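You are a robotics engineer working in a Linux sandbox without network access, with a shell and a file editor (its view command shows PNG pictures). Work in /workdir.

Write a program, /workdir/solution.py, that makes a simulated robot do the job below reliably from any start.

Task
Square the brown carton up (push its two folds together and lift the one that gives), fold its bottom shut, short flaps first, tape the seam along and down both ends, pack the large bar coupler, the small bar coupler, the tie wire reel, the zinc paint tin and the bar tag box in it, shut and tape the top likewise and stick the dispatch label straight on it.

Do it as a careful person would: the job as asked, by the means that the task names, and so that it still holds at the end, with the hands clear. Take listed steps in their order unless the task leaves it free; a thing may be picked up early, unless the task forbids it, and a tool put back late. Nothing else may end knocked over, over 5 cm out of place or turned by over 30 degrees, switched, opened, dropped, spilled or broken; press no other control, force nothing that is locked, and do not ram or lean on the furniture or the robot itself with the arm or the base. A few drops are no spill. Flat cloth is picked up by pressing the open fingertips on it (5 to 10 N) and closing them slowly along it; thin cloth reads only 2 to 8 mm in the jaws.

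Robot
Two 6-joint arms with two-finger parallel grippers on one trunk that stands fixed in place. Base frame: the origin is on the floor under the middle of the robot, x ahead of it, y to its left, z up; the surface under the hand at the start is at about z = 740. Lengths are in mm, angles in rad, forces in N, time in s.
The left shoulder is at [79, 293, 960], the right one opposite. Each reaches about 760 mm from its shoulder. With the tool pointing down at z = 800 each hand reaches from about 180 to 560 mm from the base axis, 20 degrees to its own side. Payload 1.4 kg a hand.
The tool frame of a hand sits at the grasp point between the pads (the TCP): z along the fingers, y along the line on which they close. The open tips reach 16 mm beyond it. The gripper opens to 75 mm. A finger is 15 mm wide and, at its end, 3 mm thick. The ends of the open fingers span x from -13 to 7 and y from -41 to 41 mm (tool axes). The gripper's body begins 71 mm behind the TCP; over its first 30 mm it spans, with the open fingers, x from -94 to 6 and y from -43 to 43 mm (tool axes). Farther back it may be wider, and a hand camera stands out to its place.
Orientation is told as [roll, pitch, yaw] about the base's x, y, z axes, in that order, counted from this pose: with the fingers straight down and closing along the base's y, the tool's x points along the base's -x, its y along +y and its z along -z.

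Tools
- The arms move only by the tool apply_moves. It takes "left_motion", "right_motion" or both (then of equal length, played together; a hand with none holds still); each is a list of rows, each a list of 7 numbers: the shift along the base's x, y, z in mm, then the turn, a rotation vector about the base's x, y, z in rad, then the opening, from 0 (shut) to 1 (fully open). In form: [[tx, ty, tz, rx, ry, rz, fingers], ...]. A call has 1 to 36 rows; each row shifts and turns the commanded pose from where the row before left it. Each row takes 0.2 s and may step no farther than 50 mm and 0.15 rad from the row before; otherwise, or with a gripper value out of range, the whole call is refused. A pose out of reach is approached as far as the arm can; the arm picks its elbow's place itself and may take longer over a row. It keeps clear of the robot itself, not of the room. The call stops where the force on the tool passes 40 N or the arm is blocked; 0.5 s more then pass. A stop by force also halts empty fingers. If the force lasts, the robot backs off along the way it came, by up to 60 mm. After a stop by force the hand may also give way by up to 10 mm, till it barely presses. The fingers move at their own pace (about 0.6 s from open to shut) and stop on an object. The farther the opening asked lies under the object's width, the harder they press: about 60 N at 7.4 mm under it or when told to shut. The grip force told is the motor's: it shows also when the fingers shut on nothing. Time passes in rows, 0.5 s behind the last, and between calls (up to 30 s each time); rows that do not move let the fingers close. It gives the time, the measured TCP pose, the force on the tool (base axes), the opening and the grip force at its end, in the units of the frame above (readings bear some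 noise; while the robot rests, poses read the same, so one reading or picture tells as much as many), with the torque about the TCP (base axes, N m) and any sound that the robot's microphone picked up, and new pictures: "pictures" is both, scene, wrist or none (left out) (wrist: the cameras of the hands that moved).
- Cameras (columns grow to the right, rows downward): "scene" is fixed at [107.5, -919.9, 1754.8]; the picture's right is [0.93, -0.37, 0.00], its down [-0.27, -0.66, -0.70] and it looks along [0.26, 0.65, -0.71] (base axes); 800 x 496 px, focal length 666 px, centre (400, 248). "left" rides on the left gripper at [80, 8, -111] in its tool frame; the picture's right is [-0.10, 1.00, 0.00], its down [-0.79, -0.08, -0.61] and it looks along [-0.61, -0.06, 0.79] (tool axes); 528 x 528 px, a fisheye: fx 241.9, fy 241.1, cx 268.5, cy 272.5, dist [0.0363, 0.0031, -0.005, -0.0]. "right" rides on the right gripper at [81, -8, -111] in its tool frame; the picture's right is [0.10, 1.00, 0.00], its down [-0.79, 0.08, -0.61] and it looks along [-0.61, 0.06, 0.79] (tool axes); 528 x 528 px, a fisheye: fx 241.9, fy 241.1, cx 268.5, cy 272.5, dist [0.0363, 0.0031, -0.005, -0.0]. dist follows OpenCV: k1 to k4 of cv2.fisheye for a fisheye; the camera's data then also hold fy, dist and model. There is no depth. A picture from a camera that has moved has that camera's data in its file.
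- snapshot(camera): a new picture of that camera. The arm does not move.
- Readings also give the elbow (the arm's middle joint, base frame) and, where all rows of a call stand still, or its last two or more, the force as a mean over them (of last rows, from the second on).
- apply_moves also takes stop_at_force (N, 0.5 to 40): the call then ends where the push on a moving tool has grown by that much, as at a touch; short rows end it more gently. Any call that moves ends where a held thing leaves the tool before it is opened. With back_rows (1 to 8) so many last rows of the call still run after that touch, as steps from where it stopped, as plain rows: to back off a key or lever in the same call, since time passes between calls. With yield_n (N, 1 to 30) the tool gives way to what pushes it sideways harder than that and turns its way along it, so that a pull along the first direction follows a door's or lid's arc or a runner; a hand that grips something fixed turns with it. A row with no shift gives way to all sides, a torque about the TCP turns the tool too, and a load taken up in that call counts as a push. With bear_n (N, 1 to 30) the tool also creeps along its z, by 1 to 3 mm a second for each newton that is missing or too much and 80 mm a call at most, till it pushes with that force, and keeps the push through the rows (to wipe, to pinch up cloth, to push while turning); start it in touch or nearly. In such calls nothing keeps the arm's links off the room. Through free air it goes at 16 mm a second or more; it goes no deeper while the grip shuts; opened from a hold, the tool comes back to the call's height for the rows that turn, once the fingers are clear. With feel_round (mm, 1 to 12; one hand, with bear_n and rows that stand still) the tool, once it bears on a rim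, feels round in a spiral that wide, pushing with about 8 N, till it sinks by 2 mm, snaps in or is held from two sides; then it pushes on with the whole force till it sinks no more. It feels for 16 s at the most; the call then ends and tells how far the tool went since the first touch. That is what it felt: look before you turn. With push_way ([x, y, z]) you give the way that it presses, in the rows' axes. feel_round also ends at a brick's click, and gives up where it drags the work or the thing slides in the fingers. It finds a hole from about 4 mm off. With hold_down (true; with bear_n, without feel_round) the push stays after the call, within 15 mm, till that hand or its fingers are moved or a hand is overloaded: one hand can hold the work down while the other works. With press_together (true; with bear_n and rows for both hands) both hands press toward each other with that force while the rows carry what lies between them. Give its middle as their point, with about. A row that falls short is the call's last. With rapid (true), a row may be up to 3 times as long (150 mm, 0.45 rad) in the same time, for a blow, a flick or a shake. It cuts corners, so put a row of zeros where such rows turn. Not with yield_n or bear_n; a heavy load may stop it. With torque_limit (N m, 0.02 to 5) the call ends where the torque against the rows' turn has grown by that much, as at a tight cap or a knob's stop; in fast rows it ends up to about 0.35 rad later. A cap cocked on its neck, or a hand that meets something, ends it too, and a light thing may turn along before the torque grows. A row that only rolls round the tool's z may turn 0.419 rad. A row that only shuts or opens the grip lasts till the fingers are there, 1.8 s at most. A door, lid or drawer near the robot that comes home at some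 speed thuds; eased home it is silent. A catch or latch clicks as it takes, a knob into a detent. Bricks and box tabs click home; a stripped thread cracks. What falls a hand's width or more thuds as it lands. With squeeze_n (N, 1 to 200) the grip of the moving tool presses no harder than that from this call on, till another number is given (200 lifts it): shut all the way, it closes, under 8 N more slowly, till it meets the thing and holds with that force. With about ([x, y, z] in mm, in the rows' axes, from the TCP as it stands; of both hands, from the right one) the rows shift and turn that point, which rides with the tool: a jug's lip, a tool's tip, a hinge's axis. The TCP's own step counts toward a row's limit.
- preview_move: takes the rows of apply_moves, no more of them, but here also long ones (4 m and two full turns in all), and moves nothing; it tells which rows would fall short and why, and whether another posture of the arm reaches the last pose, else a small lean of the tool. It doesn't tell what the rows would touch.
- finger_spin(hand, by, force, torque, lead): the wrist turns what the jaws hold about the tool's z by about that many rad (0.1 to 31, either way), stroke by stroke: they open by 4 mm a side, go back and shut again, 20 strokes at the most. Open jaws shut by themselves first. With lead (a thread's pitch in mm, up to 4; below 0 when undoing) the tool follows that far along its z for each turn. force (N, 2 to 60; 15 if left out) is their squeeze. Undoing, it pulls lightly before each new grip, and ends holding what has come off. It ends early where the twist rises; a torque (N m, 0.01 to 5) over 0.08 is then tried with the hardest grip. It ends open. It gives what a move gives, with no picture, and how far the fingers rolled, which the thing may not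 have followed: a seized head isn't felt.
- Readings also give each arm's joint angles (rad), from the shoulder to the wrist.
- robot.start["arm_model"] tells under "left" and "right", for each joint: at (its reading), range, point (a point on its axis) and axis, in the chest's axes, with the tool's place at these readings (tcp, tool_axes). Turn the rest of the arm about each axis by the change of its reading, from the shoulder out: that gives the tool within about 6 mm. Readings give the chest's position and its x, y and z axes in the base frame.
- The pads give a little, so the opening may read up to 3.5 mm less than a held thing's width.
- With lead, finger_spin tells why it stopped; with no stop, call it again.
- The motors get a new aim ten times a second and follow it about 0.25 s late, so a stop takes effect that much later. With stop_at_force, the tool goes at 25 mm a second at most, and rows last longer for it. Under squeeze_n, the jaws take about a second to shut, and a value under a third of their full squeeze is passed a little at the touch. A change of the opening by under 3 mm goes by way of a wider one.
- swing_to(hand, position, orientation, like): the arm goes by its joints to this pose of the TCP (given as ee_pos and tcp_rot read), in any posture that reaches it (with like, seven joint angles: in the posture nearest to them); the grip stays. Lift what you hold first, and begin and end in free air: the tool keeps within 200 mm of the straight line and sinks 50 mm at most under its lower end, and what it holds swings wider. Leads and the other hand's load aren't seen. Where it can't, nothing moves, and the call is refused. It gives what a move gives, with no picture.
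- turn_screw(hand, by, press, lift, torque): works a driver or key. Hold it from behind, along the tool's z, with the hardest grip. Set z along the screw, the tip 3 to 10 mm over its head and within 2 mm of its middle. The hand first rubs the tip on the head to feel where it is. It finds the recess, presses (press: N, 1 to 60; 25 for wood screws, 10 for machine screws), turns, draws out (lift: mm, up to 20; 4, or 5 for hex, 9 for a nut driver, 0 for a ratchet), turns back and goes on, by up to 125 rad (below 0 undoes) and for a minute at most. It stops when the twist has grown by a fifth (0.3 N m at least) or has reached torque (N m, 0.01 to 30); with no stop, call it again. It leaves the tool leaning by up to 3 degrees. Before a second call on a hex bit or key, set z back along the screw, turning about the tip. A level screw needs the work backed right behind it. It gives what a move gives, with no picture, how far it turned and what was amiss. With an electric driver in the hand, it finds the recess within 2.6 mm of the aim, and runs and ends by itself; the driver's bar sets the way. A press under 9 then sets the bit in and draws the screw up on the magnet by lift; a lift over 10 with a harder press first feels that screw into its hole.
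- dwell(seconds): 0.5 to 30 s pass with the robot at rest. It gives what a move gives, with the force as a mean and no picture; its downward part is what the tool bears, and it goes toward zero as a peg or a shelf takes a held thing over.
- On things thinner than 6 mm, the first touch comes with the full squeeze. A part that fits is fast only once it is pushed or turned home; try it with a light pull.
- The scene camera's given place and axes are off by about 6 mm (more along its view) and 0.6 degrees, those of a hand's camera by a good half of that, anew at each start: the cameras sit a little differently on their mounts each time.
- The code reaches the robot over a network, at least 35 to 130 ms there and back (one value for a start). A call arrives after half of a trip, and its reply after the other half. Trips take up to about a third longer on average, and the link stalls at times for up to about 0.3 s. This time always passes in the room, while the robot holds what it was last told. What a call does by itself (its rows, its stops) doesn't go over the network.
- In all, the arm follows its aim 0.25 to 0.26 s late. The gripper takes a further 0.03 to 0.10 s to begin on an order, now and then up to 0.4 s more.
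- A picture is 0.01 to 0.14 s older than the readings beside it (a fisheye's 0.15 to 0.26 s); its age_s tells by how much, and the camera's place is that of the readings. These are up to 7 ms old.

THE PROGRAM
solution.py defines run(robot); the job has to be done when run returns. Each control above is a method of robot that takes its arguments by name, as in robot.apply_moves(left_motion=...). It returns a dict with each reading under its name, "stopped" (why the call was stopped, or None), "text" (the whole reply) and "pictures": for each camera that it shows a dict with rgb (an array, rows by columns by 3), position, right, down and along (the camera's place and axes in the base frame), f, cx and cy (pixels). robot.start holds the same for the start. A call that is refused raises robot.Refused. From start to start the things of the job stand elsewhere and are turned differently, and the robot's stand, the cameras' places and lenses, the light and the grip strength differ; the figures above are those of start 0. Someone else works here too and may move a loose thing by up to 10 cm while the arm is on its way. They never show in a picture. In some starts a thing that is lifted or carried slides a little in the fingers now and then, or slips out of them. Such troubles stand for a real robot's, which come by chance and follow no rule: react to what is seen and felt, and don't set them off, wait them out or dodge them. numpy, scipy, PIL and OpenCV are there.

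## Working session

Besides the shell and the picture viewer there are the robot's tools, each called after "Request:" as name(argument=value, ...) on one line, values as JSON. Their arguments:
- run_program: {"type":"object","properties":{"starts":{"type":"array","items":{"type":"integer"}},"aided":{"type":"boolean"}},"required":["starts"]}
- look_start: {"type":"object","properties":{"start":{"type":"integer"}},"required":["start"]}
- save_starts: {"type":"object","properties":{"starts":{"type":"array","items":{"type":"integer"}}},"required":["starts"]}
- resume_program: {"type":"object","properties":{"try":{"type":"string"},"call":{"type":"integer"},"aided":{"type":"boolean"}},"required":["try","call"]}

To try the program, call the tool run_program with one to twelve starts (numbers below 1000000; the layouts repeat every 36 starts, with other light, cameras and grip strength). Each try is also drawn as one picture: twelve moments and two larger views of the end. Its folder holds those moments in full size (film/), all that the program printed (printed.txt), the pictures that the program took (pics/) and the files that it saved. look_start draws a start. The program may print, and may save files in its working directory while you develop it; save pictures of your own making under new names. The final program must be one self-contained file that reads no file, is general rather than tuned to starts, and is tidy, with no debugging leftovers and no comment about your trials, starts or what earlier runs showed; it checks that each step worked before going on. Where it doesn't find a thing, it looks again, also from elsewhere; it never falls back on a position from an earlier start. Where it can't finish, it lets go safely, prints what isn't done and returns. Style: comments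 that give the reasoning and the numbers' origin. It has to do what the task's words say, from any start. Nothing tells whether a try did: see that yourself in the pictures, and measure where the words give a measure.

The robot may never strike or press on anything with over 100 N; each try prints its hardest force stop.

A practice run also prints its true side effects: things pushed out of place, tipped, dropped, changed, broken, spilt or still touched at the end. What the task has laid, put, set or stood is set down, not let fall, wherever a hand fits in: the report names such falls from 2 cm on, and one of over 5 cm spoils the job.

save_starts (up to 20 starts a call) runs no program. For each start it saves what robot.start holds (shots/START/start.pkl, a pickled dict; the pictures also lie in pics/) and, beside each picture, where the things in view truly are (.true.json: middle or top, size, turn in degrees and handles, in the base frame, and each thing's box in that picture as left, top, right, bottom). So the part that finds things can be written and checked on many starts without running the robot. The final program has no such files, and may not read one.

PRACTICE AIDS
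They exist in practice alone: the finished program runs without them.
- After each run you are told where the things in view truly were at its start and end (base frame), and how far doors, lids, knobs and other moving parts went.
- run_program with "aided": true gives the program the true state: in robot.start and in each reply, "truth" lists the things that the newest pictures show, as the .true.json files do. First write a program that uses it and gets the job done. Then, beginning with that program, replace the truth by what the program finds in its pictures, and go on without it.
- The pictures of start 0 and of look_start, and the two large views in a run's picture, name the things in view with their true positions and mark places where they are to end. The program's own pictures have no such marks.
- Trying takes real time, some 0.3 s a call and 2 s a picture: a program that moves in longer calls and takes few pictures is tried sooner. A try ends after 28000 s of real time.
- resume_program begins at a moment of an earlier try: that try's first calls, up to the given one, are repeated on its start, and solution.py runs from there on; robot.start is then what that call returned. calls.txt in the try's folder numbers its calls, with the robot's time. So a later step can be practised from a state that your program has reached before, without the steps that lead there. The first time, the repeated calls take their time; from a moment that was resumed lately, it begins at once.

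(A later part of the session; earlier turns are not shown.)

View /workdir/tmp/a.png

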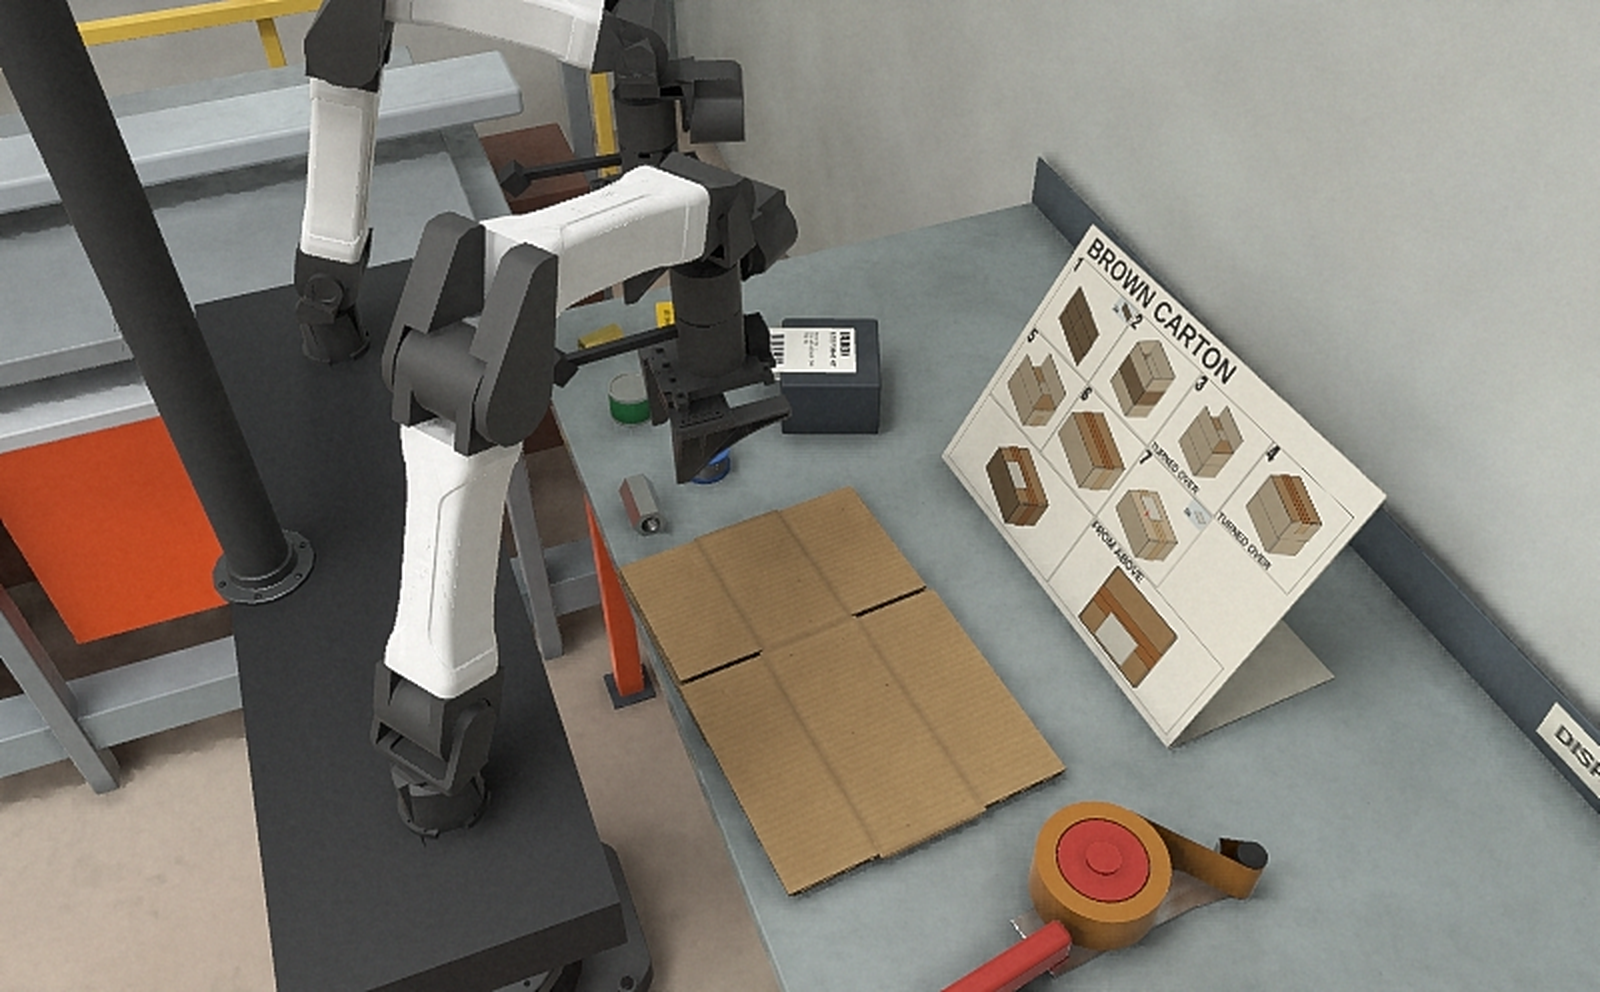

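View /workdir/tmp/b.png

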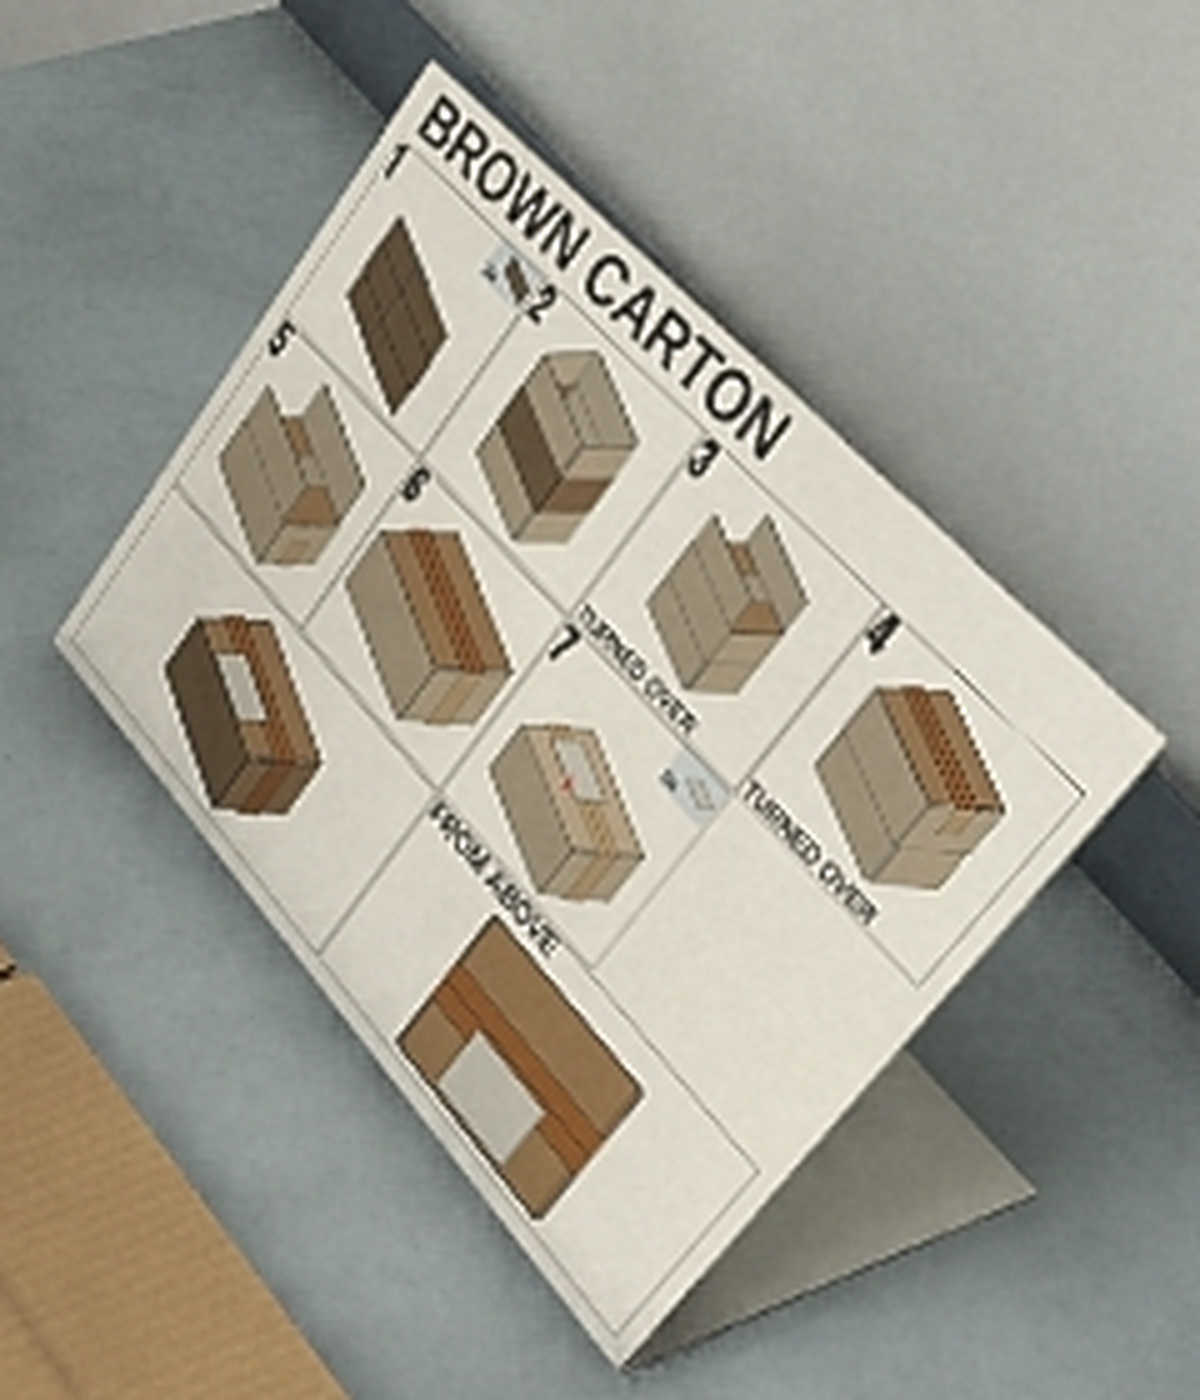

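```bash
cd /workdir; python3 -c "
from PIL import Image
for k in range(3):
    M=Image.new('RGB',(3*600,4*420))
    for i in range(12):
        im=Image.open(f'shots/{k*12+i}/pics/000_scene.png').crop((200,76,800,496))
        M.paste(im,((i%3)*600,(i//3)*420))
    M.save(f'tmp/m{k}.png')
import json,pickle
for s in range(36):
    T={}
    for c in ['scene','left','right']:
        for t in json.load(open(f'shots/{s}/pics/000_{c}.true.json'))['things']: T[t['name']]=t
    d=pickle.load(open(f'shots/{s}/start.pkl','rb'))
    print(s, d['left_ee_pos'],d['right_ee_pos'],d['pictures']['scene']['position'])
    print('   ', ' | '.join(f\"{n[:14]} {[int(x) for x in t['centre']]} {int(t['yaw'])}\" for n,t in T.items() if 'yaw' in t and 'centre' in t))
"
```

```text
0 [349.5, 183.4, 959.2] [322.9, -82.2, 958.9] [ 107.5 -919.9 1754.8]
    brown carton [412, -123, 742] -85 | large bar coup [316, 50, 756] 179 | small bar coup [349, 333, 753] -74 | tie wire reel [401, 97, 755] 152 | zinc paint tin [352, 212, 760] 169 | bar tag box [441, 320, 755] -104 | dispatch label [542, 159, 815] -112 | label feeder [566, 149, 777] -112
1 [262.6, 72.9, 991.6] [312.7, -121.5, 1003.7] [ -76.6  163.7 2083.5]
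    brown carton [360, -145, 742] -90 | large bar coup [269, 209, 756] -13 | small bar coup [284, 15, 753] 34 | tie wire reel [209, 97, 755] 84 | zinc paint tin [369, 62, 760] -11 | bar tag box [432, 258, 755] -26 | dispatch label [505, 70, 815] -90
2 [265.1, 461.6, 979.4] [314.9, -114.1, 958.4] [  56.4  187.  2169.2]
    brown carton [410, -145, 742] -90 | large bar coup [311, 214, 756] -173 | small bar coup [423, 61, 753] 125 | tie wire reel [285, 31, 755] -175 | zinc paint tin [405, 250, 760] 73 | bar tag box [418, 147, 755] -172 | dispatch label [555, 70, 815] -90
3 [290.9, 268.2, 1014.4] [271.9, -36.2, 986.4] [  91.5 -692.6 1452.9]
    large bar coup [218, 175, 756] 161 | small bar coup [581, 314, 753] 177 | tie wire reel [248, 307, 755] 162 | zinc paint tin [321, 162, 760] -58 | bar tag box [336, 385, 755] 102 | dispatch label [521, 168, 815] -96
4 [355.4, 171.0, 958.6] [255.1, -93.7, 1012.6] [ 137.7 -348.4 2116.3]
    brown carton [460, -145, 742] -90 | large bar coup [297, 89, 756] -177 | small bar coup [340, 220, 753] -120 | tie wire reel [488, 22, 755] 95 | zinc paint tin [362, 138, 760] 86 | bar tag box [444, 137, 755] 88 | dispatch label [605, 70, 815] -90 | label feeder [631, 70, 777] -90
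5 [263.3, 462.2, 957.7] [310.2, -127.4, 990.6] [  92.1   81.2 1825. ]
    brown carton [410, -145, 742] -90 | large bar coup [305, 55, 756] -90 | small bar coup [471, 259, 753] -47 | tie wire reel [402, 46, 755] -95 | zinc paint tin [314, 213, 760] -29 | bar tag box [495, 185, 755] 0 | dispatch label [555, 70, 815] -90
6 [285.0, 569.2, 958.6] [271.2, -39.2, 999.7] [ 328.2 -127.  1848. ]
    brown carton [465, -76, 742] -67 | large bar coup [445, 153, 756] -118 | small bar coup [460, 305, 753] 91 | tie wire reel [570, 206, 755] -56 | zinc paint tin [380, 327, 760] -34 | bar tag box [568, 358, 755] 43 | dispatch label [697, 182, 815] -99
7 [272.4, 445.0, 957.2] [295.4, -156.4, 1009.1] [  74.7   26.6 2218.4]
    brown carton [415, -193, 742] -98 | large bar coup [336, 155, 756] 26 | small bar coup [408, 38, 753] -73 | tie wire reel [490, 29, 755] -84 | zinc paint tin [476, 197, 760] 100 | bar tag box [585, 210, 755] -50 | dispatch label [617, 62, 815] -92
8 [315.1, 346.4, 958.9] [251.6, -335.7, 1020.8] [ 561.1  468.2 1577.2]
    brown carton [252, -383, 742] -143 | large bar coup [489, 40, 756] 98 | small bar coup [368, 57, 753] -134 | tie wire reel [324, -150, 755] -70 | zinc paint tin [366, -65, 760] 158 | bar tag box [590, -106, 755] 125 | dispatch label [417, -206, 815] -133 | label feeder [436, -224, 777] -133
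9 [262.2, 460.3, 957.6] [312.8, -115.7, 981.8] [ 312.9 -251.8 1870.7]
    brown carton [434, -170, 742] -71 | large bar coup [399, 248, 756] 84 | small bar coup [370, 178, 753] 69 | tie wire reel [531, 45, 755] 92 | zinc paint tin [559, 254, 760] 179 | bar tag box [496, 137, 755] 43 | dispatch label [628, 122, 815] -78
10 [302.6, 143.2, 958.7] [322.5, -91.2, 958.3] [ 294.6 -670.3 1527.2]
    brown carton [410, -95, 742] -90 | large bar coup [442, 321, 756] 174 | small bar coup [438, 67, 753] 75 | tie wire reel [411, 173, 755] -69 | zinc paint tin [296, 297, 760] 149 | bar tag box [525, 269, 755] 132 | dispatch label [555, 120, 815] -90
11 [305.4, 245.4, 1002.8] [271.7, -25.5, 958.8] [ 173.2   80.2 1809.9]
    brown carton [360, -34, 742] -89 | large bar coup [326, 168, 756] -52 | small bar coup [289, 383, 753] 65 | tie wire reel [422, 185, 755] 158 | zinc paint tin [367, 331, 760] -161 | bar tag box [528, 410, 755] 45 | dispatch label [555, 220, 815] -90
12 [276.6, 447.0, 958.6] [332.9, -213.4, 959.6] [ 101.2  214.8 2169.8]
    brown carton [417, -211, 742] -59 | large bar coup [507, 86, 756] 106 | small bar coup [515, 177, 753] 24 | tie wire reel [338, 209, 755] -10 | zinc paint tin [373, 125, 760] -100 | bar tag box [627, 271, 755] -57 | dispatch label [615, 38, 815] -112
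13 [328.2, 307.4, 998.6] [270.3, -29.6, 959.8] [ 263.2 -247.9 1758.8]
    large bar coup [510, 200, 756] 27 | small bar coup [362, 367, 753] 89 | tie wire reel [454, 408, 755] 95 | zinc paint tin [481, 311, 760] -80 | bar tag box [691, 343, 755] -10 | dispatch label [655, 220, 815] -90 | label feeder [681, 220, 777] -90
14 [368.4, 306.9, 957.7] [273.0, -11.9, 958.3] [ -26.7  156.7 2121.4]
    brown carton [373, -39, 742] -92 | large bar coup [302, 194, 756] 178 | small bar coup [373, 301, 753] -156 | tie wire reel [429, 221, 755] 177 | zinc paint tin [364, 414, 760] -152 | bar tag box [488, 429, 755] -79 | dispatch label [538, 213, 815] -126 | label feeder [560, 197, 777] -126
15 [254.1, 470.2, 958.3] [307.8, -121.6, 959.9] [ 316.2   33.2 1853.7]
    brown carton [491, -132, 742] -95 | large bar coup [424, 140, 756] -32 | small bar coup [558, 76, 753] 177 | tie wire reel [505, 217, 755] -89 | zinc paint tin [557, 306, 760] -29 | bar tag box [555, 148, 755] 0 | dispatch label [655, 120, 815] -90
16 [263.9, 460.5, 957.8] [306.6, -130.8, 1014.3] [ 317.5  -25.8 1861.5]
    brown carton [510, -145, 742] -90 | large bar coup [389, 222, 756] 117 | small bar coup [512, 241, 753] 137 | tie wire reel [694, -44, 755] -109 | zinc paint tin [548, 68, 760] -15 | bar tag box [632, 194, 755] 104 | dispatch label [655, 70, 815] -90
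17 [334.5, 214.9, 980.4] [271.9, -36.3, 958.4] [ 284.1 -304.2 1798.1]
    brown carton [415, -38, 742] -90 | large bar coup [378, 158, 756] 44 | small bar coup [351, 269, 753] -14 | tie wire reel [483, 128, 755] -96 | zinc paint tin [517, 214, 760] -91 | bar tag box [624, 327, 755] -47 | dispatch label [609, 170, 815] -86
18 [315.3, 347.9, 954.7] [250.2, -383.8, 958.3] [ -52.6  130.9 2166. ]
    brown carton [258, -322, 742] -135 | large bar coup [353, -6, 756] 120 | small bar coup [634, -94, 753] 47 | tie wire reel [414, -146, 755] -180 | zinc paint tin [429, 40, 760] -119 | bar tag box [599, -149, 755] -45 | dispatch label [513, -272, 815] -135
19 [245.9, 483.4, 1020.9] [315.2, -106.3, 959.5] [ 248.7 -122.5 1825.7]
    brown carton [443, -94, 742] -75 | large bar coup [462, 94, 756] 111 | small bar coup [345, 95, 753] 173 | tie wire reel [476, 176, 755] -2 | zinc paint tin [376, 344, 760] 172 | bar tag box [457, 269, 755] 99 | dispatch label [568, 186, 815] -94
20 [199.7, 521.5, 1008.9] [272.7, -3.3, 980.5] [ 290.1 -123.5 1832.6]
    brown carton [407, -35, 742] -59 | large bar coup [368, 233, 756] 10 | small bar coup [488, 297, 753] -165 | tie wire reel [453, 393, 755] -8 | zinc paint tin [365, 364, 760] -65 | bar tag box [579, 437, 755] 52 | dispatch label [594, 244, 815] -98
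21 [356.8, 172.8, 958.8] [350.7, -182.2, 958.5] [ 120.9  305.8 2059.7]
    brown carton [460, -145, 742] -90 | large bar coup [342, 81, 756] -57 | small bar coup [526, 136, 753] -130 | tie wire reel [451, 119, 755] -91 | zinc paint tin [421, 209, 760] -17 | bar tag box [527, 251, 755] -142 | dispatch label [605, 70, 815] -90
22 [288.3, 168.2, 1017.3] [321.7, -87.0, 958.7] [ 132.1   85.9 1806.5]
    brown carton [392, -128, 742] -96 | large bar coup [278, 78, 756] 121 | small bar coup [362, 233, 753] 155 | tie wire reel [443, 173, 755] 92 | zinc paint tin [652, 246, 760] 108 | bar tag box [276, 245, 755] -96 | dispatch label [550, 112, 815] -122
23 [281.1, 180.3, 1024.6] [265.1, -70.9, 1001.8] [ 214.5 -381.9 1754.5]
    large bar coup [363, 290, 756] -2 | small bar coup [371, 204, 753] -13 | tie wire reel [549, 304, 755] -103 | zinc paint tin [324, 113, 760] -78 | bar tag box [283, 261, 755] -114 | dispatch label [553, 120, 815] -101 | label feeder [578, 115, 777] -101
24 [258.5, 466.4, 958.6] [312.9, -117.9, 1003.4] [ 235.6 -719.8 1559.3]
    brown carton [446, -144, 742] -69 | large bar coup [383, 50, 756] 156 | small bar coup [410, 164, 753] -154 | tie wire reel [460, 323, 755] -133 | zinc paint tin [521, 208, 760] -82 | bar tag box [527, 113, 755] 89 | dispatch label [700, 145, 815] -111
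25 [357.8, 169.0, 958.9] [306.4, -131.9, 958.3] [ 292.2 -382.8 1738.8]
    brown carton [461, -150, 742] -108 | large bar coup [312, 76, 756] -177 | small bar coup [373, 93, 753] -178 | tie wire reel [507, 42, 755] 3 | zinc paint tin [386, 228, 760] -142 | bar tag box [495, 199, 755] 13 | dispatch label [636, 114, 815] -94
26 [266.0, 454.0, 956.3] [313.4, -114.7, 998.3] [ 125.3 -282.2 2164.8]
    brown carton [424, -188, 742] -61 | large bar coup [413, 114, 756] -143 | small bar coup [419, 290, 753] 79 | tie wire reel [336, 30, 755] -6 | zinc paint tin [496, 162, 760] 161 | bar tag box [591, 280, 755] 151 | dispatch label [612, 106, 815] -85
27 [324.7, 323.2, 958.1] [270.4, -44.5, 958.0] [ 394.  -597.3 1497.2]
    large bar coup [508, 304, 756] 3 | small bar coup [502, 407, 753] 52 | tie wire reel [510, 205, 755] -90 | zinc paint tin [401, 370, 760] -153 | bar tag box [638, 380, 755] 177 | dispatch label [655, 220, 815] -90
28 [263.8, 460.9, 957.6] [302.1, -132.9, 990.9] [ 292.  -262.1 1861.2]
    brown carton [510, -145, 742] -90 | large bar coup [549, 44, 756] 98 | small bar coup [352, 221, 753] 33 | tie wire reel [686, -37, 755] -177 | zinc paint tin [645, 239, 760] -82 | bar tag box [532, 242, 755] 145 | dispatch label [655, 70, 815] -90
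29 [278.7, 437.3, 957.5] [325.9, -216.6, 960.0] [ 310.2  195.1 1839.1]
    brown carton [529, -210, 742] -68 | large bar coup [466, 48, 756] 42 | small bar coup [410, 271, 753] -39 | tie wire reel [377, -55, 755] -8 | zinc paint tin [414, 167, 760] -91 | bar tag box [537, 201, 755] 108 | dispatch label [586, 14, 815] -94 | label feeder [612, 12, 777] -94
30 [268.0, 456.8, 990.8] [293.5, -157.6, 1026.8] [ 277.  -256.2 1827.2]
    brown carton [442, -193, 742] -92 | large bar coup [346, 283, 756] -117 | small bar coup [326, 168, 753] 104 | tie wire reel [412, 61, 755] 107 | zinc paint tin [527, 118, 760] -159 | bar tag box [453, 240, 755] 22 | dispatch label [646, 74, 815] -103
31 [352.2, 312.5, 958.8] [269.5, -4.0, 958.2] [ 208.8 -267.1 2074.2]
    brown carton [510, -10, 742] -74 | large bar coup [332, 313, 756] 113 | small bar coup [422, 301, 753] 36 | tie wire reel [423, 410, 755] -87 | zinc paint tin [515, 441, 760] 19 | bar tag box [463, 189, 755] -104 | dispatch label [590, 243, 815] -87 | label feeder [616, 244, 777] -87
32 [308.0, 248.6, 958.2] [269.6, -50.3, 958.5] [ -83.1  231.6 2060.2]
    brown carton [347, -67, 742] -58 | large bar coup [263, 195, 756] 112 | small bar coup [361, 141, 753] -83 | tie wire reel [448, 210, 755] 38 | zinc paint tin [333, 336, 760] -60 | bar tag box [520, 325, 755] -84 | dispatch label [548, 205, 815] -89 | label feeder [574, 205, 777] -89
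33 [362.1, 265.7, 959.4] [272.1, -30.1, 958.2] [ 319.1 -254.1 1782.9]
    brown carton [327, -67, 742] -83 | large bar coup [426, 397, 756] -31 | small bar coup [594, 301, 753] -57 | tie wire reel [444, 238, 755] -151 | zinc paint tin [322, 359, 760] -50 | bar tag box [341, 163, 755] -8 | dispatch label [557, 164, 815] -111 | label feeder [581, 154, 777] -111
34 [201.5, 516.7, 958.6] [272.3, -3.0, 958.0] [ 150.1 -177.8 2146.6]
    brown carton [460, 5, 742] -90 | large bar coup [442, 289, 756] 78 | small bar coup [358, 170, 753] -20 | tie wire reel [460, 205, 755] -90 | zinc paint tin [416, 371, 760] 47 | bar tag box [529, 401, 755] 134 | dispatch label [605, 220, 815] -90
35 [284.0, 273.2, 1000.5] [270.1, -36.0, 958.7] [ 280.9  362.3 1765.1]
    large bar coup [343, 280, 756] 127 | small bar coup [525, 170, 753] -6 | tie wire reel [444, 195, 755] 132 | zinc paint tin [420, 415, 760] 123 | bar tag box [609, 403, 755] -131 | dispatch label [604, 231, 815] -91 | label feeder [630, 230, 777] -91
```

View /workdir/tmp/m0.png

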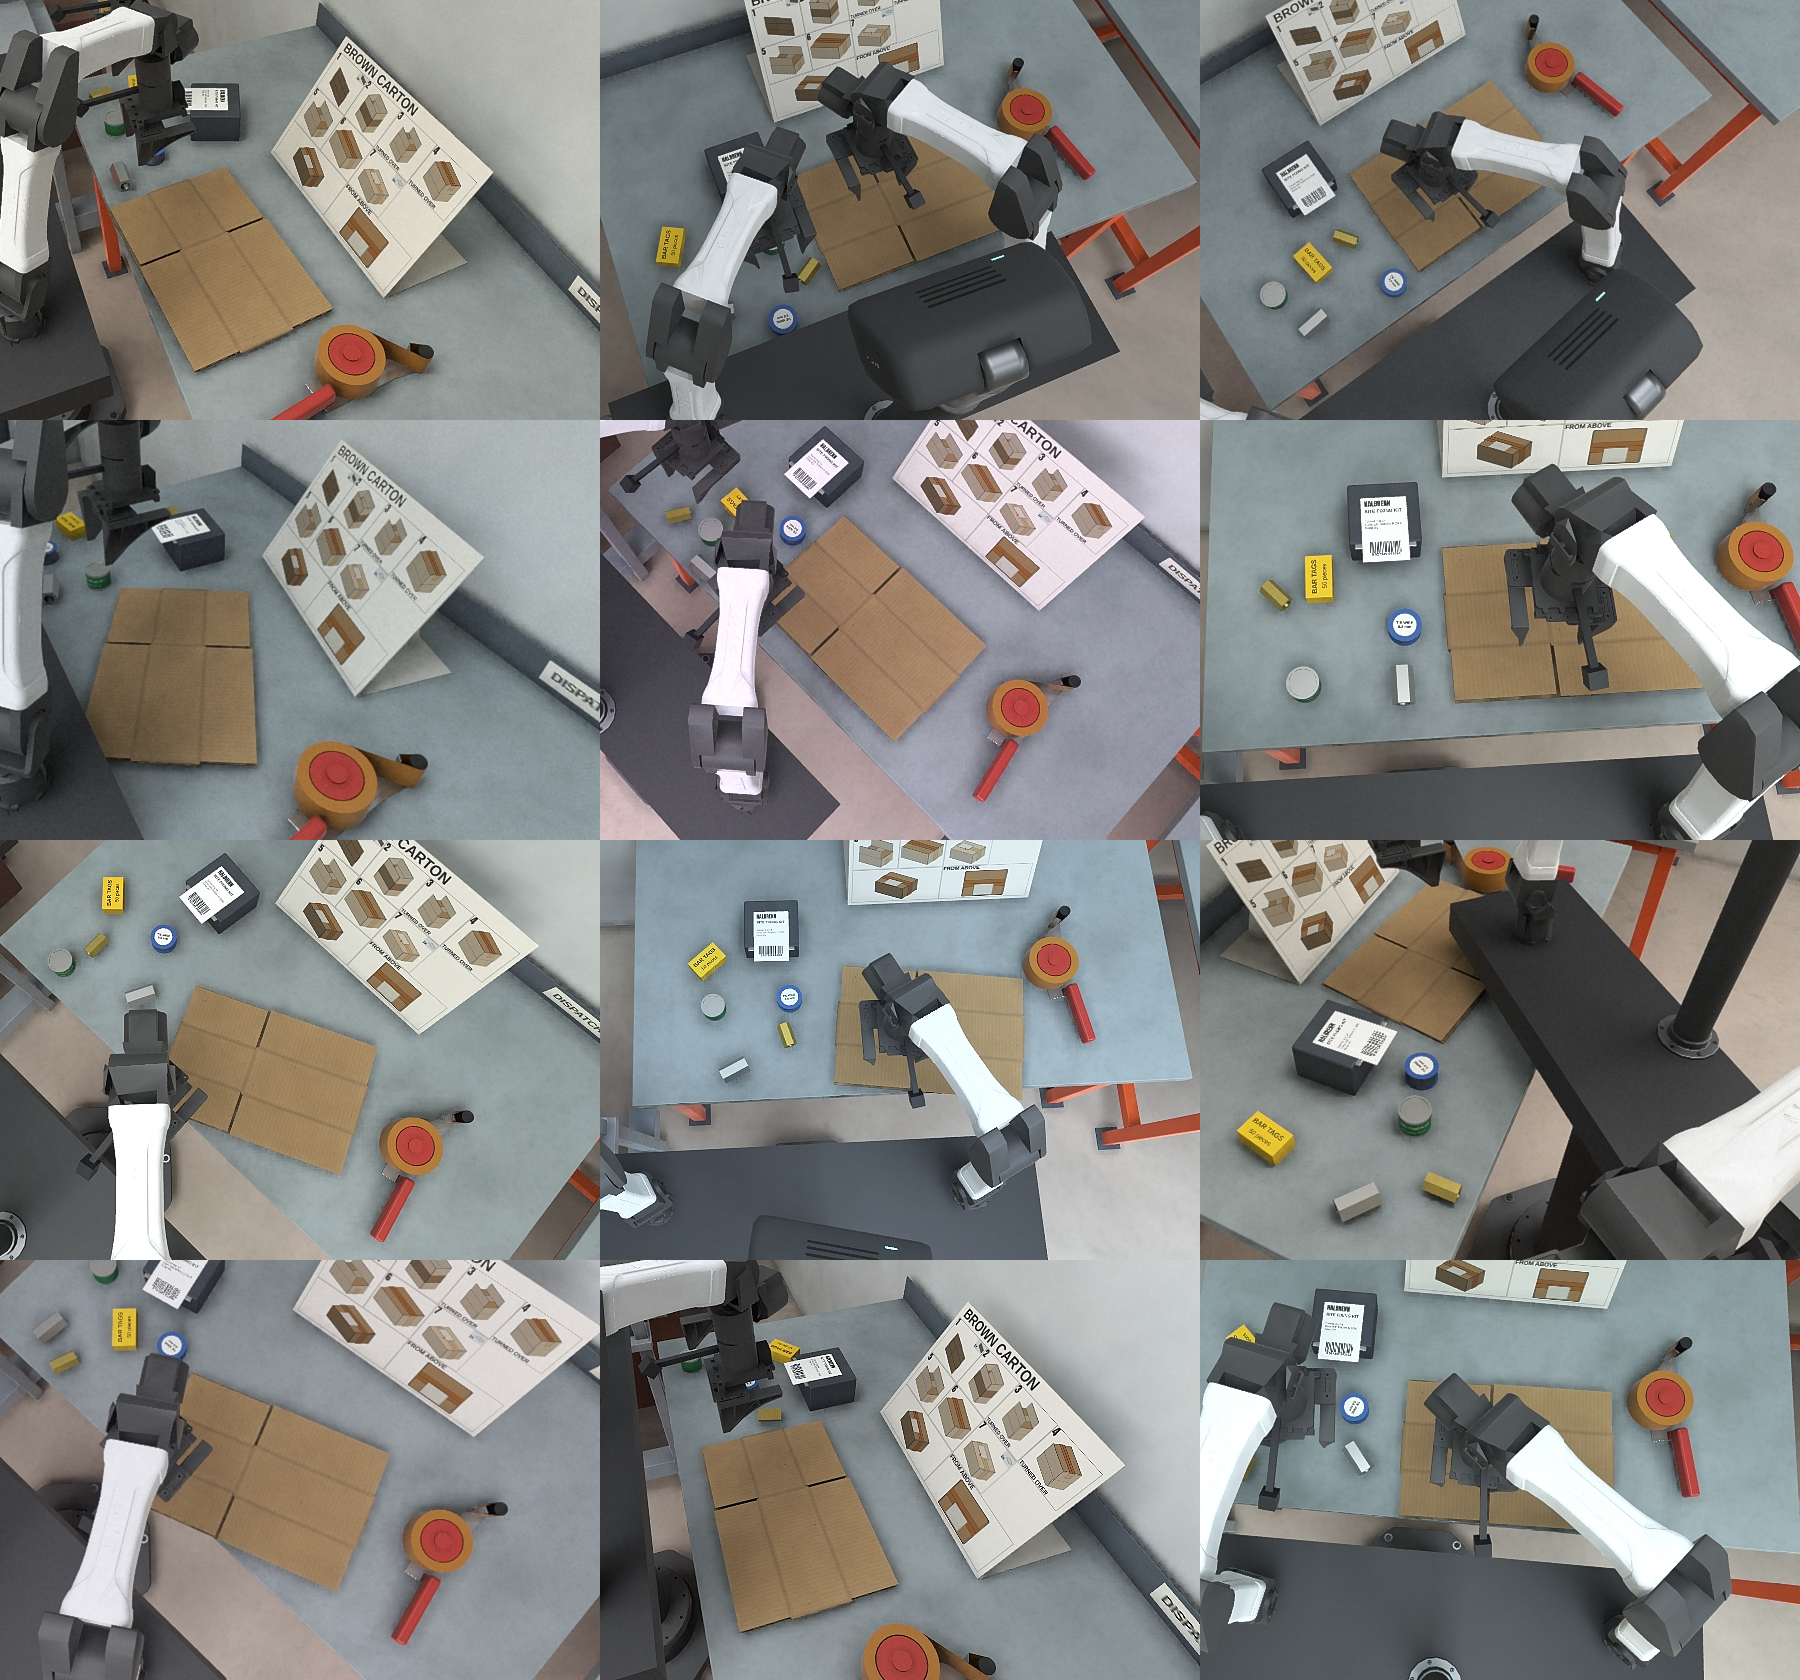

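View /workdir/tmp/m1.png

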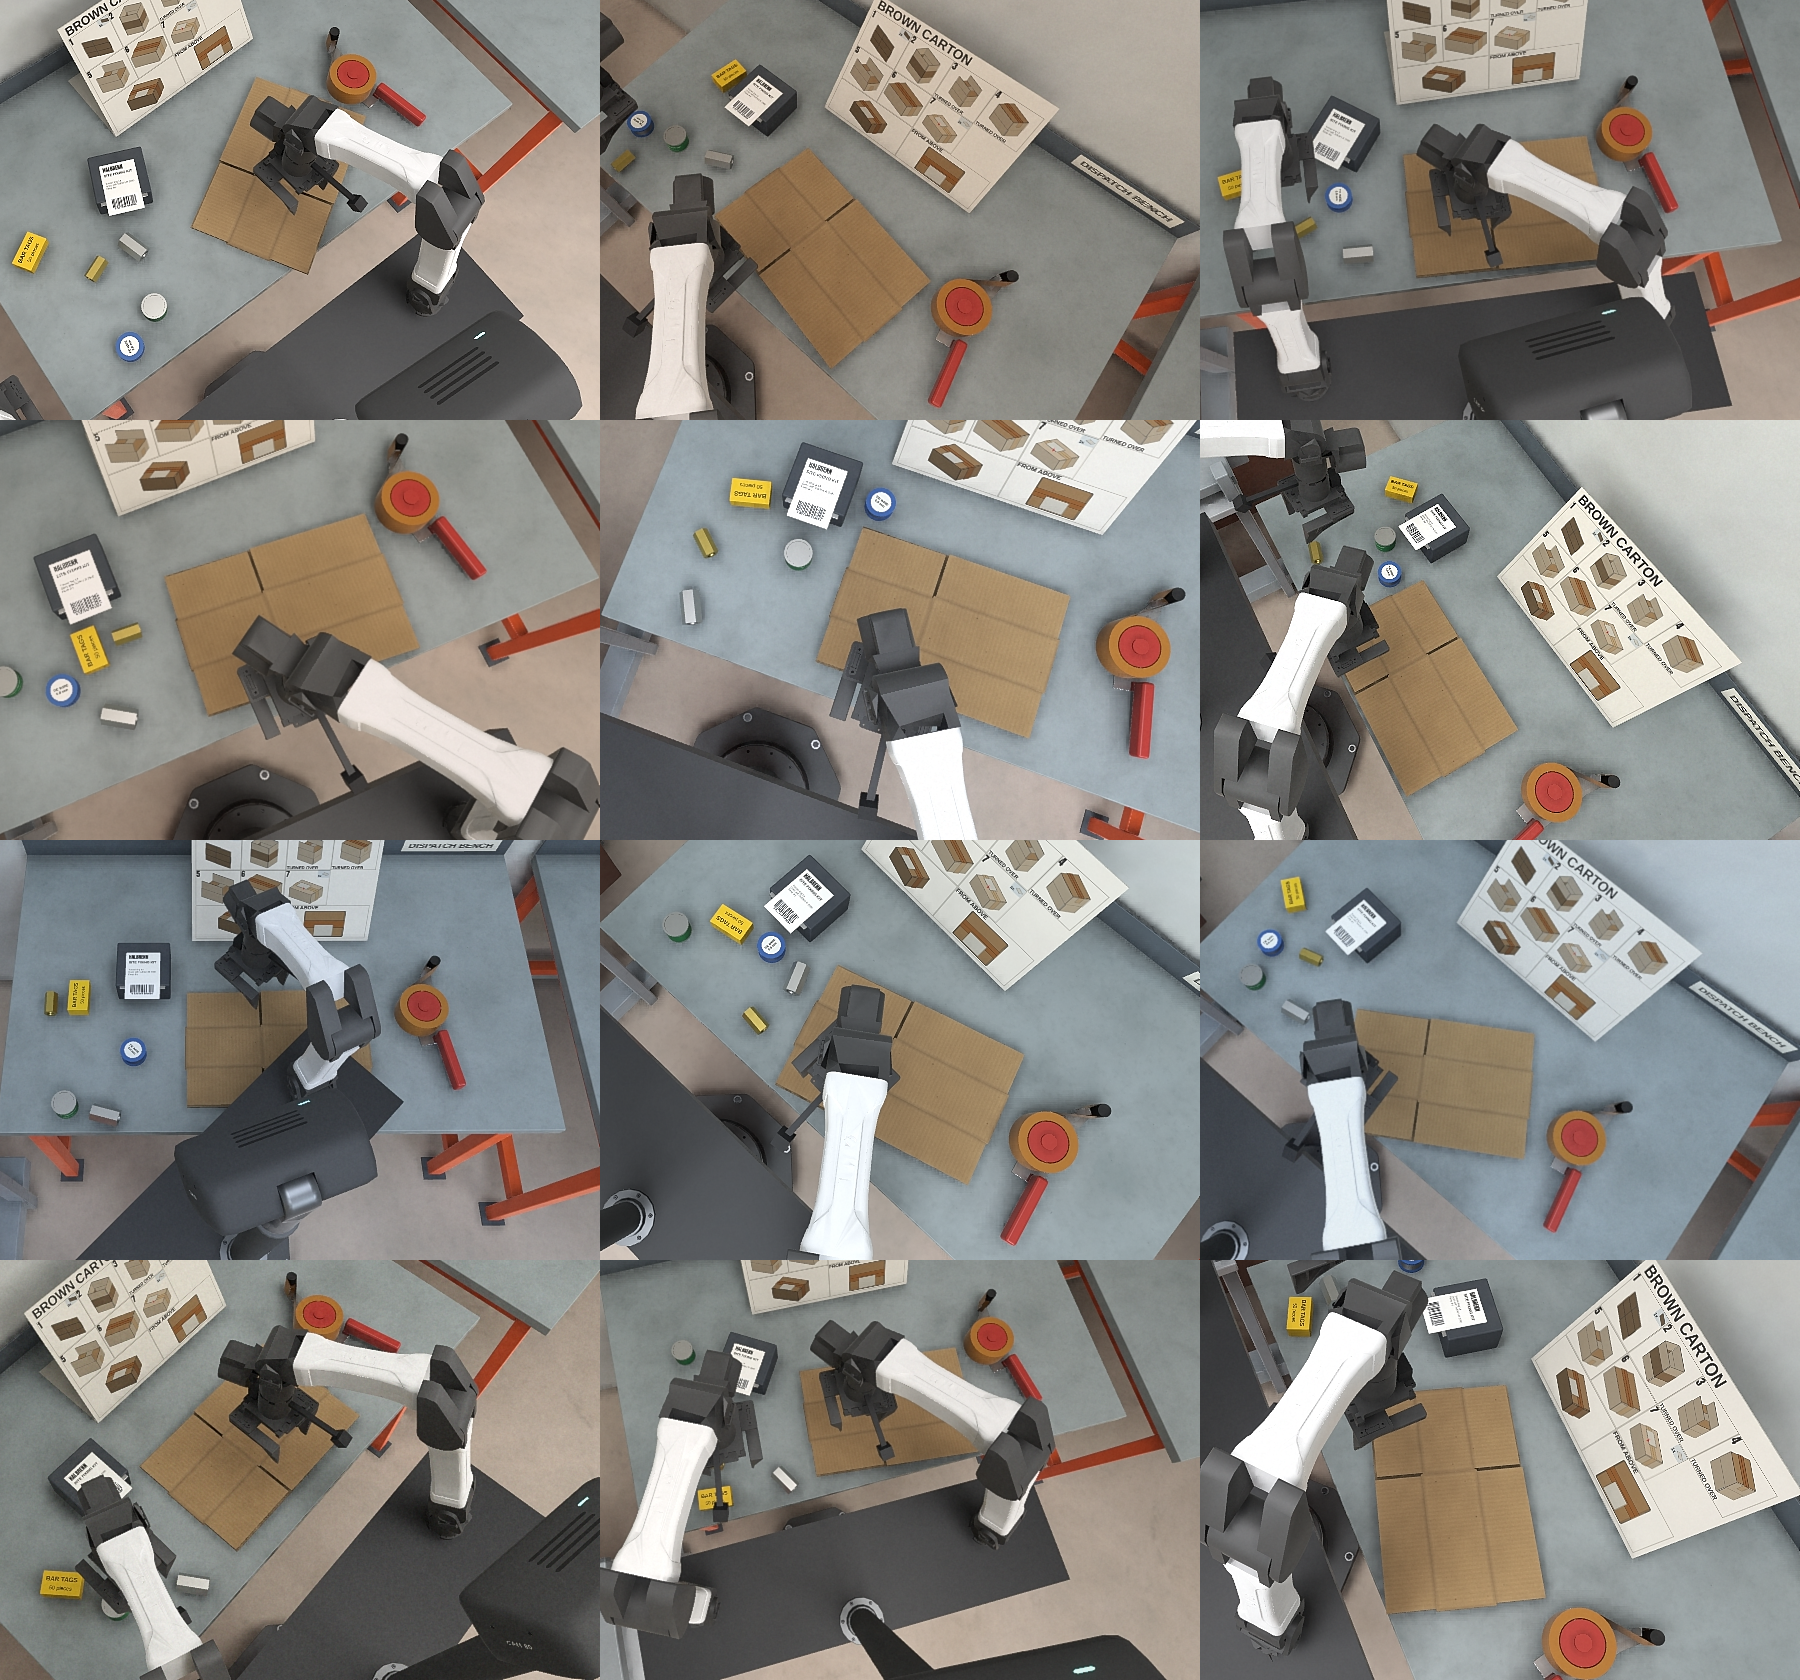

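```bash
cd /workdir; python3 -c "
import json,pickle
names={}
for s in range(36):
    for c in ['scene','left','right']:
        for t in json.load(open(f'shots/{s}/pics/000_{c}.true.json'))['things']:
            names.setdefault(t['name'],[]).append((s,t))
for n,v in names.items(): print(n,len(v),v[len(v)//2])
"
```

```text
brown carton 93 (17, {'name': 'brown carton', 'centre': [415.0, -38.0, 742.0], 'size': [240.0, 101.0, 4.0], 'yaw': -90.0, 'tilt': 0, 'foot_top_z': [740.0, 743.0], 'box': [91, 204, 195, 263]})
large bar coupler 108 (18, {'name': 'large bar coupler', 'centre': [353.0, -6.0, 756.0], 'size': [37.0, 60.0, 32.0], 'yaw': 120.0, 'tilt': 0, 'foot_top_z': [740.0, 772.0], 'box': [289, 339, 322, 363]})
brown carton inside 108 (18, {'name': 'brown carton inside', 'top': [227.0, -290.0, 828.0], 'size': [228.0, 158.0], 'yaw': -135.0})
small bar coupler 108 (18, {'name': 'small bar coupler', 'centre': [634.0, -94.0, 753.0], 'size': [30.0, 50.0, 26.0], 'yaw': 47.0, 'tilt': 0, 'foot_top_z': [740.0, 766.0], 'box': [244, 227, 258, 252]})
tie wire reel 108 (18, {'name': 'tie wire reel', 'centre': [414.0, -146.0, 755.0], 'size': [56.0, 56.0, 30.0], 'yaw': -180.0, 'tilt': 0, 'foot_top_z': [740.0, 770.0], 'box': [320, 274, 347, 302]})
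zinc paint tin 108 (18, {'name': 'zinc paint tin', 'centre': [429.0, 40.0, 760.0], 'size': [52.0, 52.0, 40.0], 'yaw': -119.0, 'tilt': 0, 'foot_top_z': [740.0, 780.0], 'box': [251, 326, 279, 355]})
bar tag box 108 (18, {'name': 'bar tag box', 'centre': [599.0, -149.0, 755.0], 'size': [75.0, 45.0, 30.0], 'yaw': -45.0, 'tilt': 0, 'foot_top_z': [740.0, 770.0], 'box': [267, 216, 291, 251]})
dispatch label 108 (18, {'name': 'dispatch label', 'centre': [513.0, -272.0, 815.0], 'size': [76.0, 114.0, 0.0], 'yaw': -135.0, 'tilt': 0, 'foot_top_z': [814.0, 816.0], 'box': [325, 189, 360, 235]})
brown carton left bottom flap 108 (18, {'name': 'brown carton left bottom flap', 'centre': [219.0, -233.0, 749.0], 'handles': [[175.0, -228.0, 750.0]], 'moves': 'turns', 'axis': [-0.71, -0.71, 0.03], 'pivot': [250.0, -264.0, 749.0], 'now': 0.0, 'shut_open': [90.0, 0.0], 'box': [387, 302, 462, 341]})
brown carton front bottom flap 108 (18, {'name': 'brown carton front bottom flap', 'centre': [192.0, -255.0, 742.0], 'handles': [[195.0, -203.0, 742.0]], 'moves': 'turns', 'axis': [0.71, 0.71, 0.0], 'pivot': [222.0, -286.0, 742.0], 'now': 0.0, 'shut_open': [90.0, 0.0], 'box': [387, 305, 464, 344]})
brown carton left wall 108 (18, {'name': 'brown carton left wall', 'centre': [283.0, -297.0, 749.0], 'moves': 'turns', 'axis': [-0.71, 0.71, 0.0], 'pivot': [223.0, -357.0, 750.0], 'now': 2.0, 'shut_open': [90.0, 0.0], 'box': [385, 262, 463, 304]})
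brown carton left top flap 108 (18, {'name': 'brown carton left top flap', 'centre': [347.0, -360.0, 749.0], 'handles': [[371.0, -385.0, 749.0]], 'moves': 'turns', 'axis': [0.71, 0.71, -0.03], 'pivot': [316.0, -330.0, 749.0], 'now': 0.0, 'shut_open': [90.0, 0.0], 'box': [387, 228, 460, 264]})
brown carton front top flap 108 (18, {'name': 'brown carton front top flap', 'centre': [324.0, -388.0, 742.0], 'handles': [[349.0, -413.0, 742.0]], 'moves': 'turns', 'axis': [-0.71, -0.71, 0.0], 'pivot': [294.0, -358.0, 742.0], 'now': 0.0, 'shut_open': [90.0, 0.0], 'box': [417, 228, 462, 261]})
label feeder 33 (23, {'name': 'label feeder', 'centre': [578.0, 115.0, 777.0], 'size': [120.0, 118.0, 75.0], 'yaw': -101.0, 'tilt': 0, 'foot_top_z': [740.0, 815.0], 'box': [224, 275, 286, 336]})
brown carton back bottom flap 108 (18, {'name': 'brown carton back bottom flap', 'centre': [72.0, -376.0, 752.0], 'handles': [[19.0, -379.0, 752.0]], 'moves': 'turns', 'axis': [-0.71, -0.71, 0.0], 'pivot': [102.0, -406.0, 752.0], 'now': 0.0, 'shut_open': [90.0, 0.0], 'box': [464, 303, 572, 310]})
brown carton back wall 108 (18, {'name': 'brown carton back wall', 'centre': [138.0, -442.0, 752.0], 'moves': 'turns', 'axis': [-0.71, 0.71, 0.0], 'pivot': [53.0, -527.0, 750.0], 'now': 178.0, 'shut_open': [90.0, 0.0], 'box': [460, 261, 573, 305]})
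brown carton back top flap 69 (18, {'name': 'brown carton back top flap', 'centre': [204.0, -508.0, 752.0], 'handles': [[229.0, -533.0, 752.0]], 'moves': 'turns', 'axis': [0.71, 0.71, 0.0], 'pivot': [174.0, -478.0, 752.0], 'now': 0.0, 'shut_open': [90.0, 0.0]})
brown carton right bottom flap 15 (15, {'name': 'brown carton right bottom flap', 'centre': [385.0, -329.0, 745.0], 'handles': [[352.0, -299.0, 744.0]], 'moves': 'turns', 'axis': [0.08, 1.0, -0.03], 'pivot': [428.0, -333.0, 745.0], 'now': -0.0, 'shut_open': [90.0, 0.0], 'box': [-13, 266, 1, 268]})
brown carton right wall 6 (27, {'name': 'brown carton right wall', 'centre': [510.0, -200.0, 745.0], 'moves': 'turns', 'axis': [-1.0, 0.0, 0.0], 'pivot': [510.0, -115.0, 743.0], 'now': 2.0, 'shut_open': [90.0, 0.0], 'box': [397, 426, 454, 440]})
```

```bash
cd /workdir; mkdir -p dev; cat > dev/cam.py <<'E'
import numpy as np, cv2, json, pickle
from PIL import Image
def project(c,P):
    P=np.asarray(P,float); d=P-np.asarray(c['position'])
    x=d@np.asarray(c['right']); y=d@np.asarray(c['down']); z=d@np.asarray(c['along'])
    if c.get('model')=='fisheye':
        r=np.hypot(x,y)+1e-9; t=np.arctan2(r,z); k=c['dist']
        td=t*(1+k[0]*t**2+k[1]*t**4+k[2]*t**6+k[3]*t**8)
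        return np.stack([c['cx']+c['f']*td*x/r, c['cy']+c['fy']*td*y/r],-1)
    z=np.where(z>1,z,1e-3)
    return np.stack([c['cx']+c['f']*x/z, c['cy']+c['f']*y/z],-1)
def ray(c,uv):
    uv=np.asarray(uv,float)
    x=(uv[...,0]-c['cx'])/c['f']; y=(uv[...,1]-c['cy'])/c.get('fy',c['f'])
    if c.get('model')=='fisheye':
        td=np.hypot(x,y)+1e-9; t=td.copy(); k=c['dist']
        for _ in range(10): t=td/(1+k[0]*t**2+k[1]*t**4+k[2]*t**6+k[3]*t**8)
        v=np.stack([np.sin(t)*x/td,np.sin(t)*y/td,np.cos(t)],-1)
    else:
        v=np.stack([x,y,np.ones_like(x)],-1); v/=np.linalg.norm(v,axis=-1,keepdims=True)
    return v@np.array([c['right'],c['down'],c['along']])
def onz(c,uv,z):
    d=ray(c,uv); p=np.asarray(c['position']); return p+d*((z-p[2])/d[...,2])[...,None]
def ortho(c,x0,x1,y0,y1,z,s=1.0):
    X,Y=np.meshgrid(np.arange(x1,x0,-s),np.arange(y1,y0,-s),indexing='ij')
    uv=project(c,np.stack([X,Y,np.full_like(X,z)],-1)).astype(np.float32)
    return cv2.remap(c['rgb'],uv[...,0],uv[...,1],cv2.INTER_CUBIC)
def load(p):
    c=json.load(open(p.replace('.png','.json'))); c['rgb']=np.array(Image.open(p).convert('RGB')); return c
def tri(obs):
    A=np.zeros((3,3));b=np.zeros(3)
    for c,uv in obs:
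        d=ray(c,uv);M=np.eye(3)-np.outer(d,d);A+=M;b+=M@np.asarray(c['position'])
    return np.linalg.solve(A,b)
E
python3 -c "
import sys; sys.path.insert(0,'dev')
from cam import *
ims=[]
for s in range(36):
    c=load(f'shots/{s}/pics/000_scene.png')
    o=ortho(c,-150,950,-950,600,750,5.0).copy()
    for y in (300,-300):
        cv2.circle(o,(int((600-y)/5),int((950-60)/5)),3,(255,0,0),-1);cv2.circle(o,(int((600-y)/5),int((950-60)/5)),int(536/5),(255,0,0),1)
    cv2.putText(o,str(s),(5,20),0,0.7,(255,255,0),2)
    ims.append(o)
Image.fromarray(np.vstack([np.hstack(ims[i*6:i*6+6]) for i in range(6)])).save('tmp/a.png')
"
```

```text
(no output)
```

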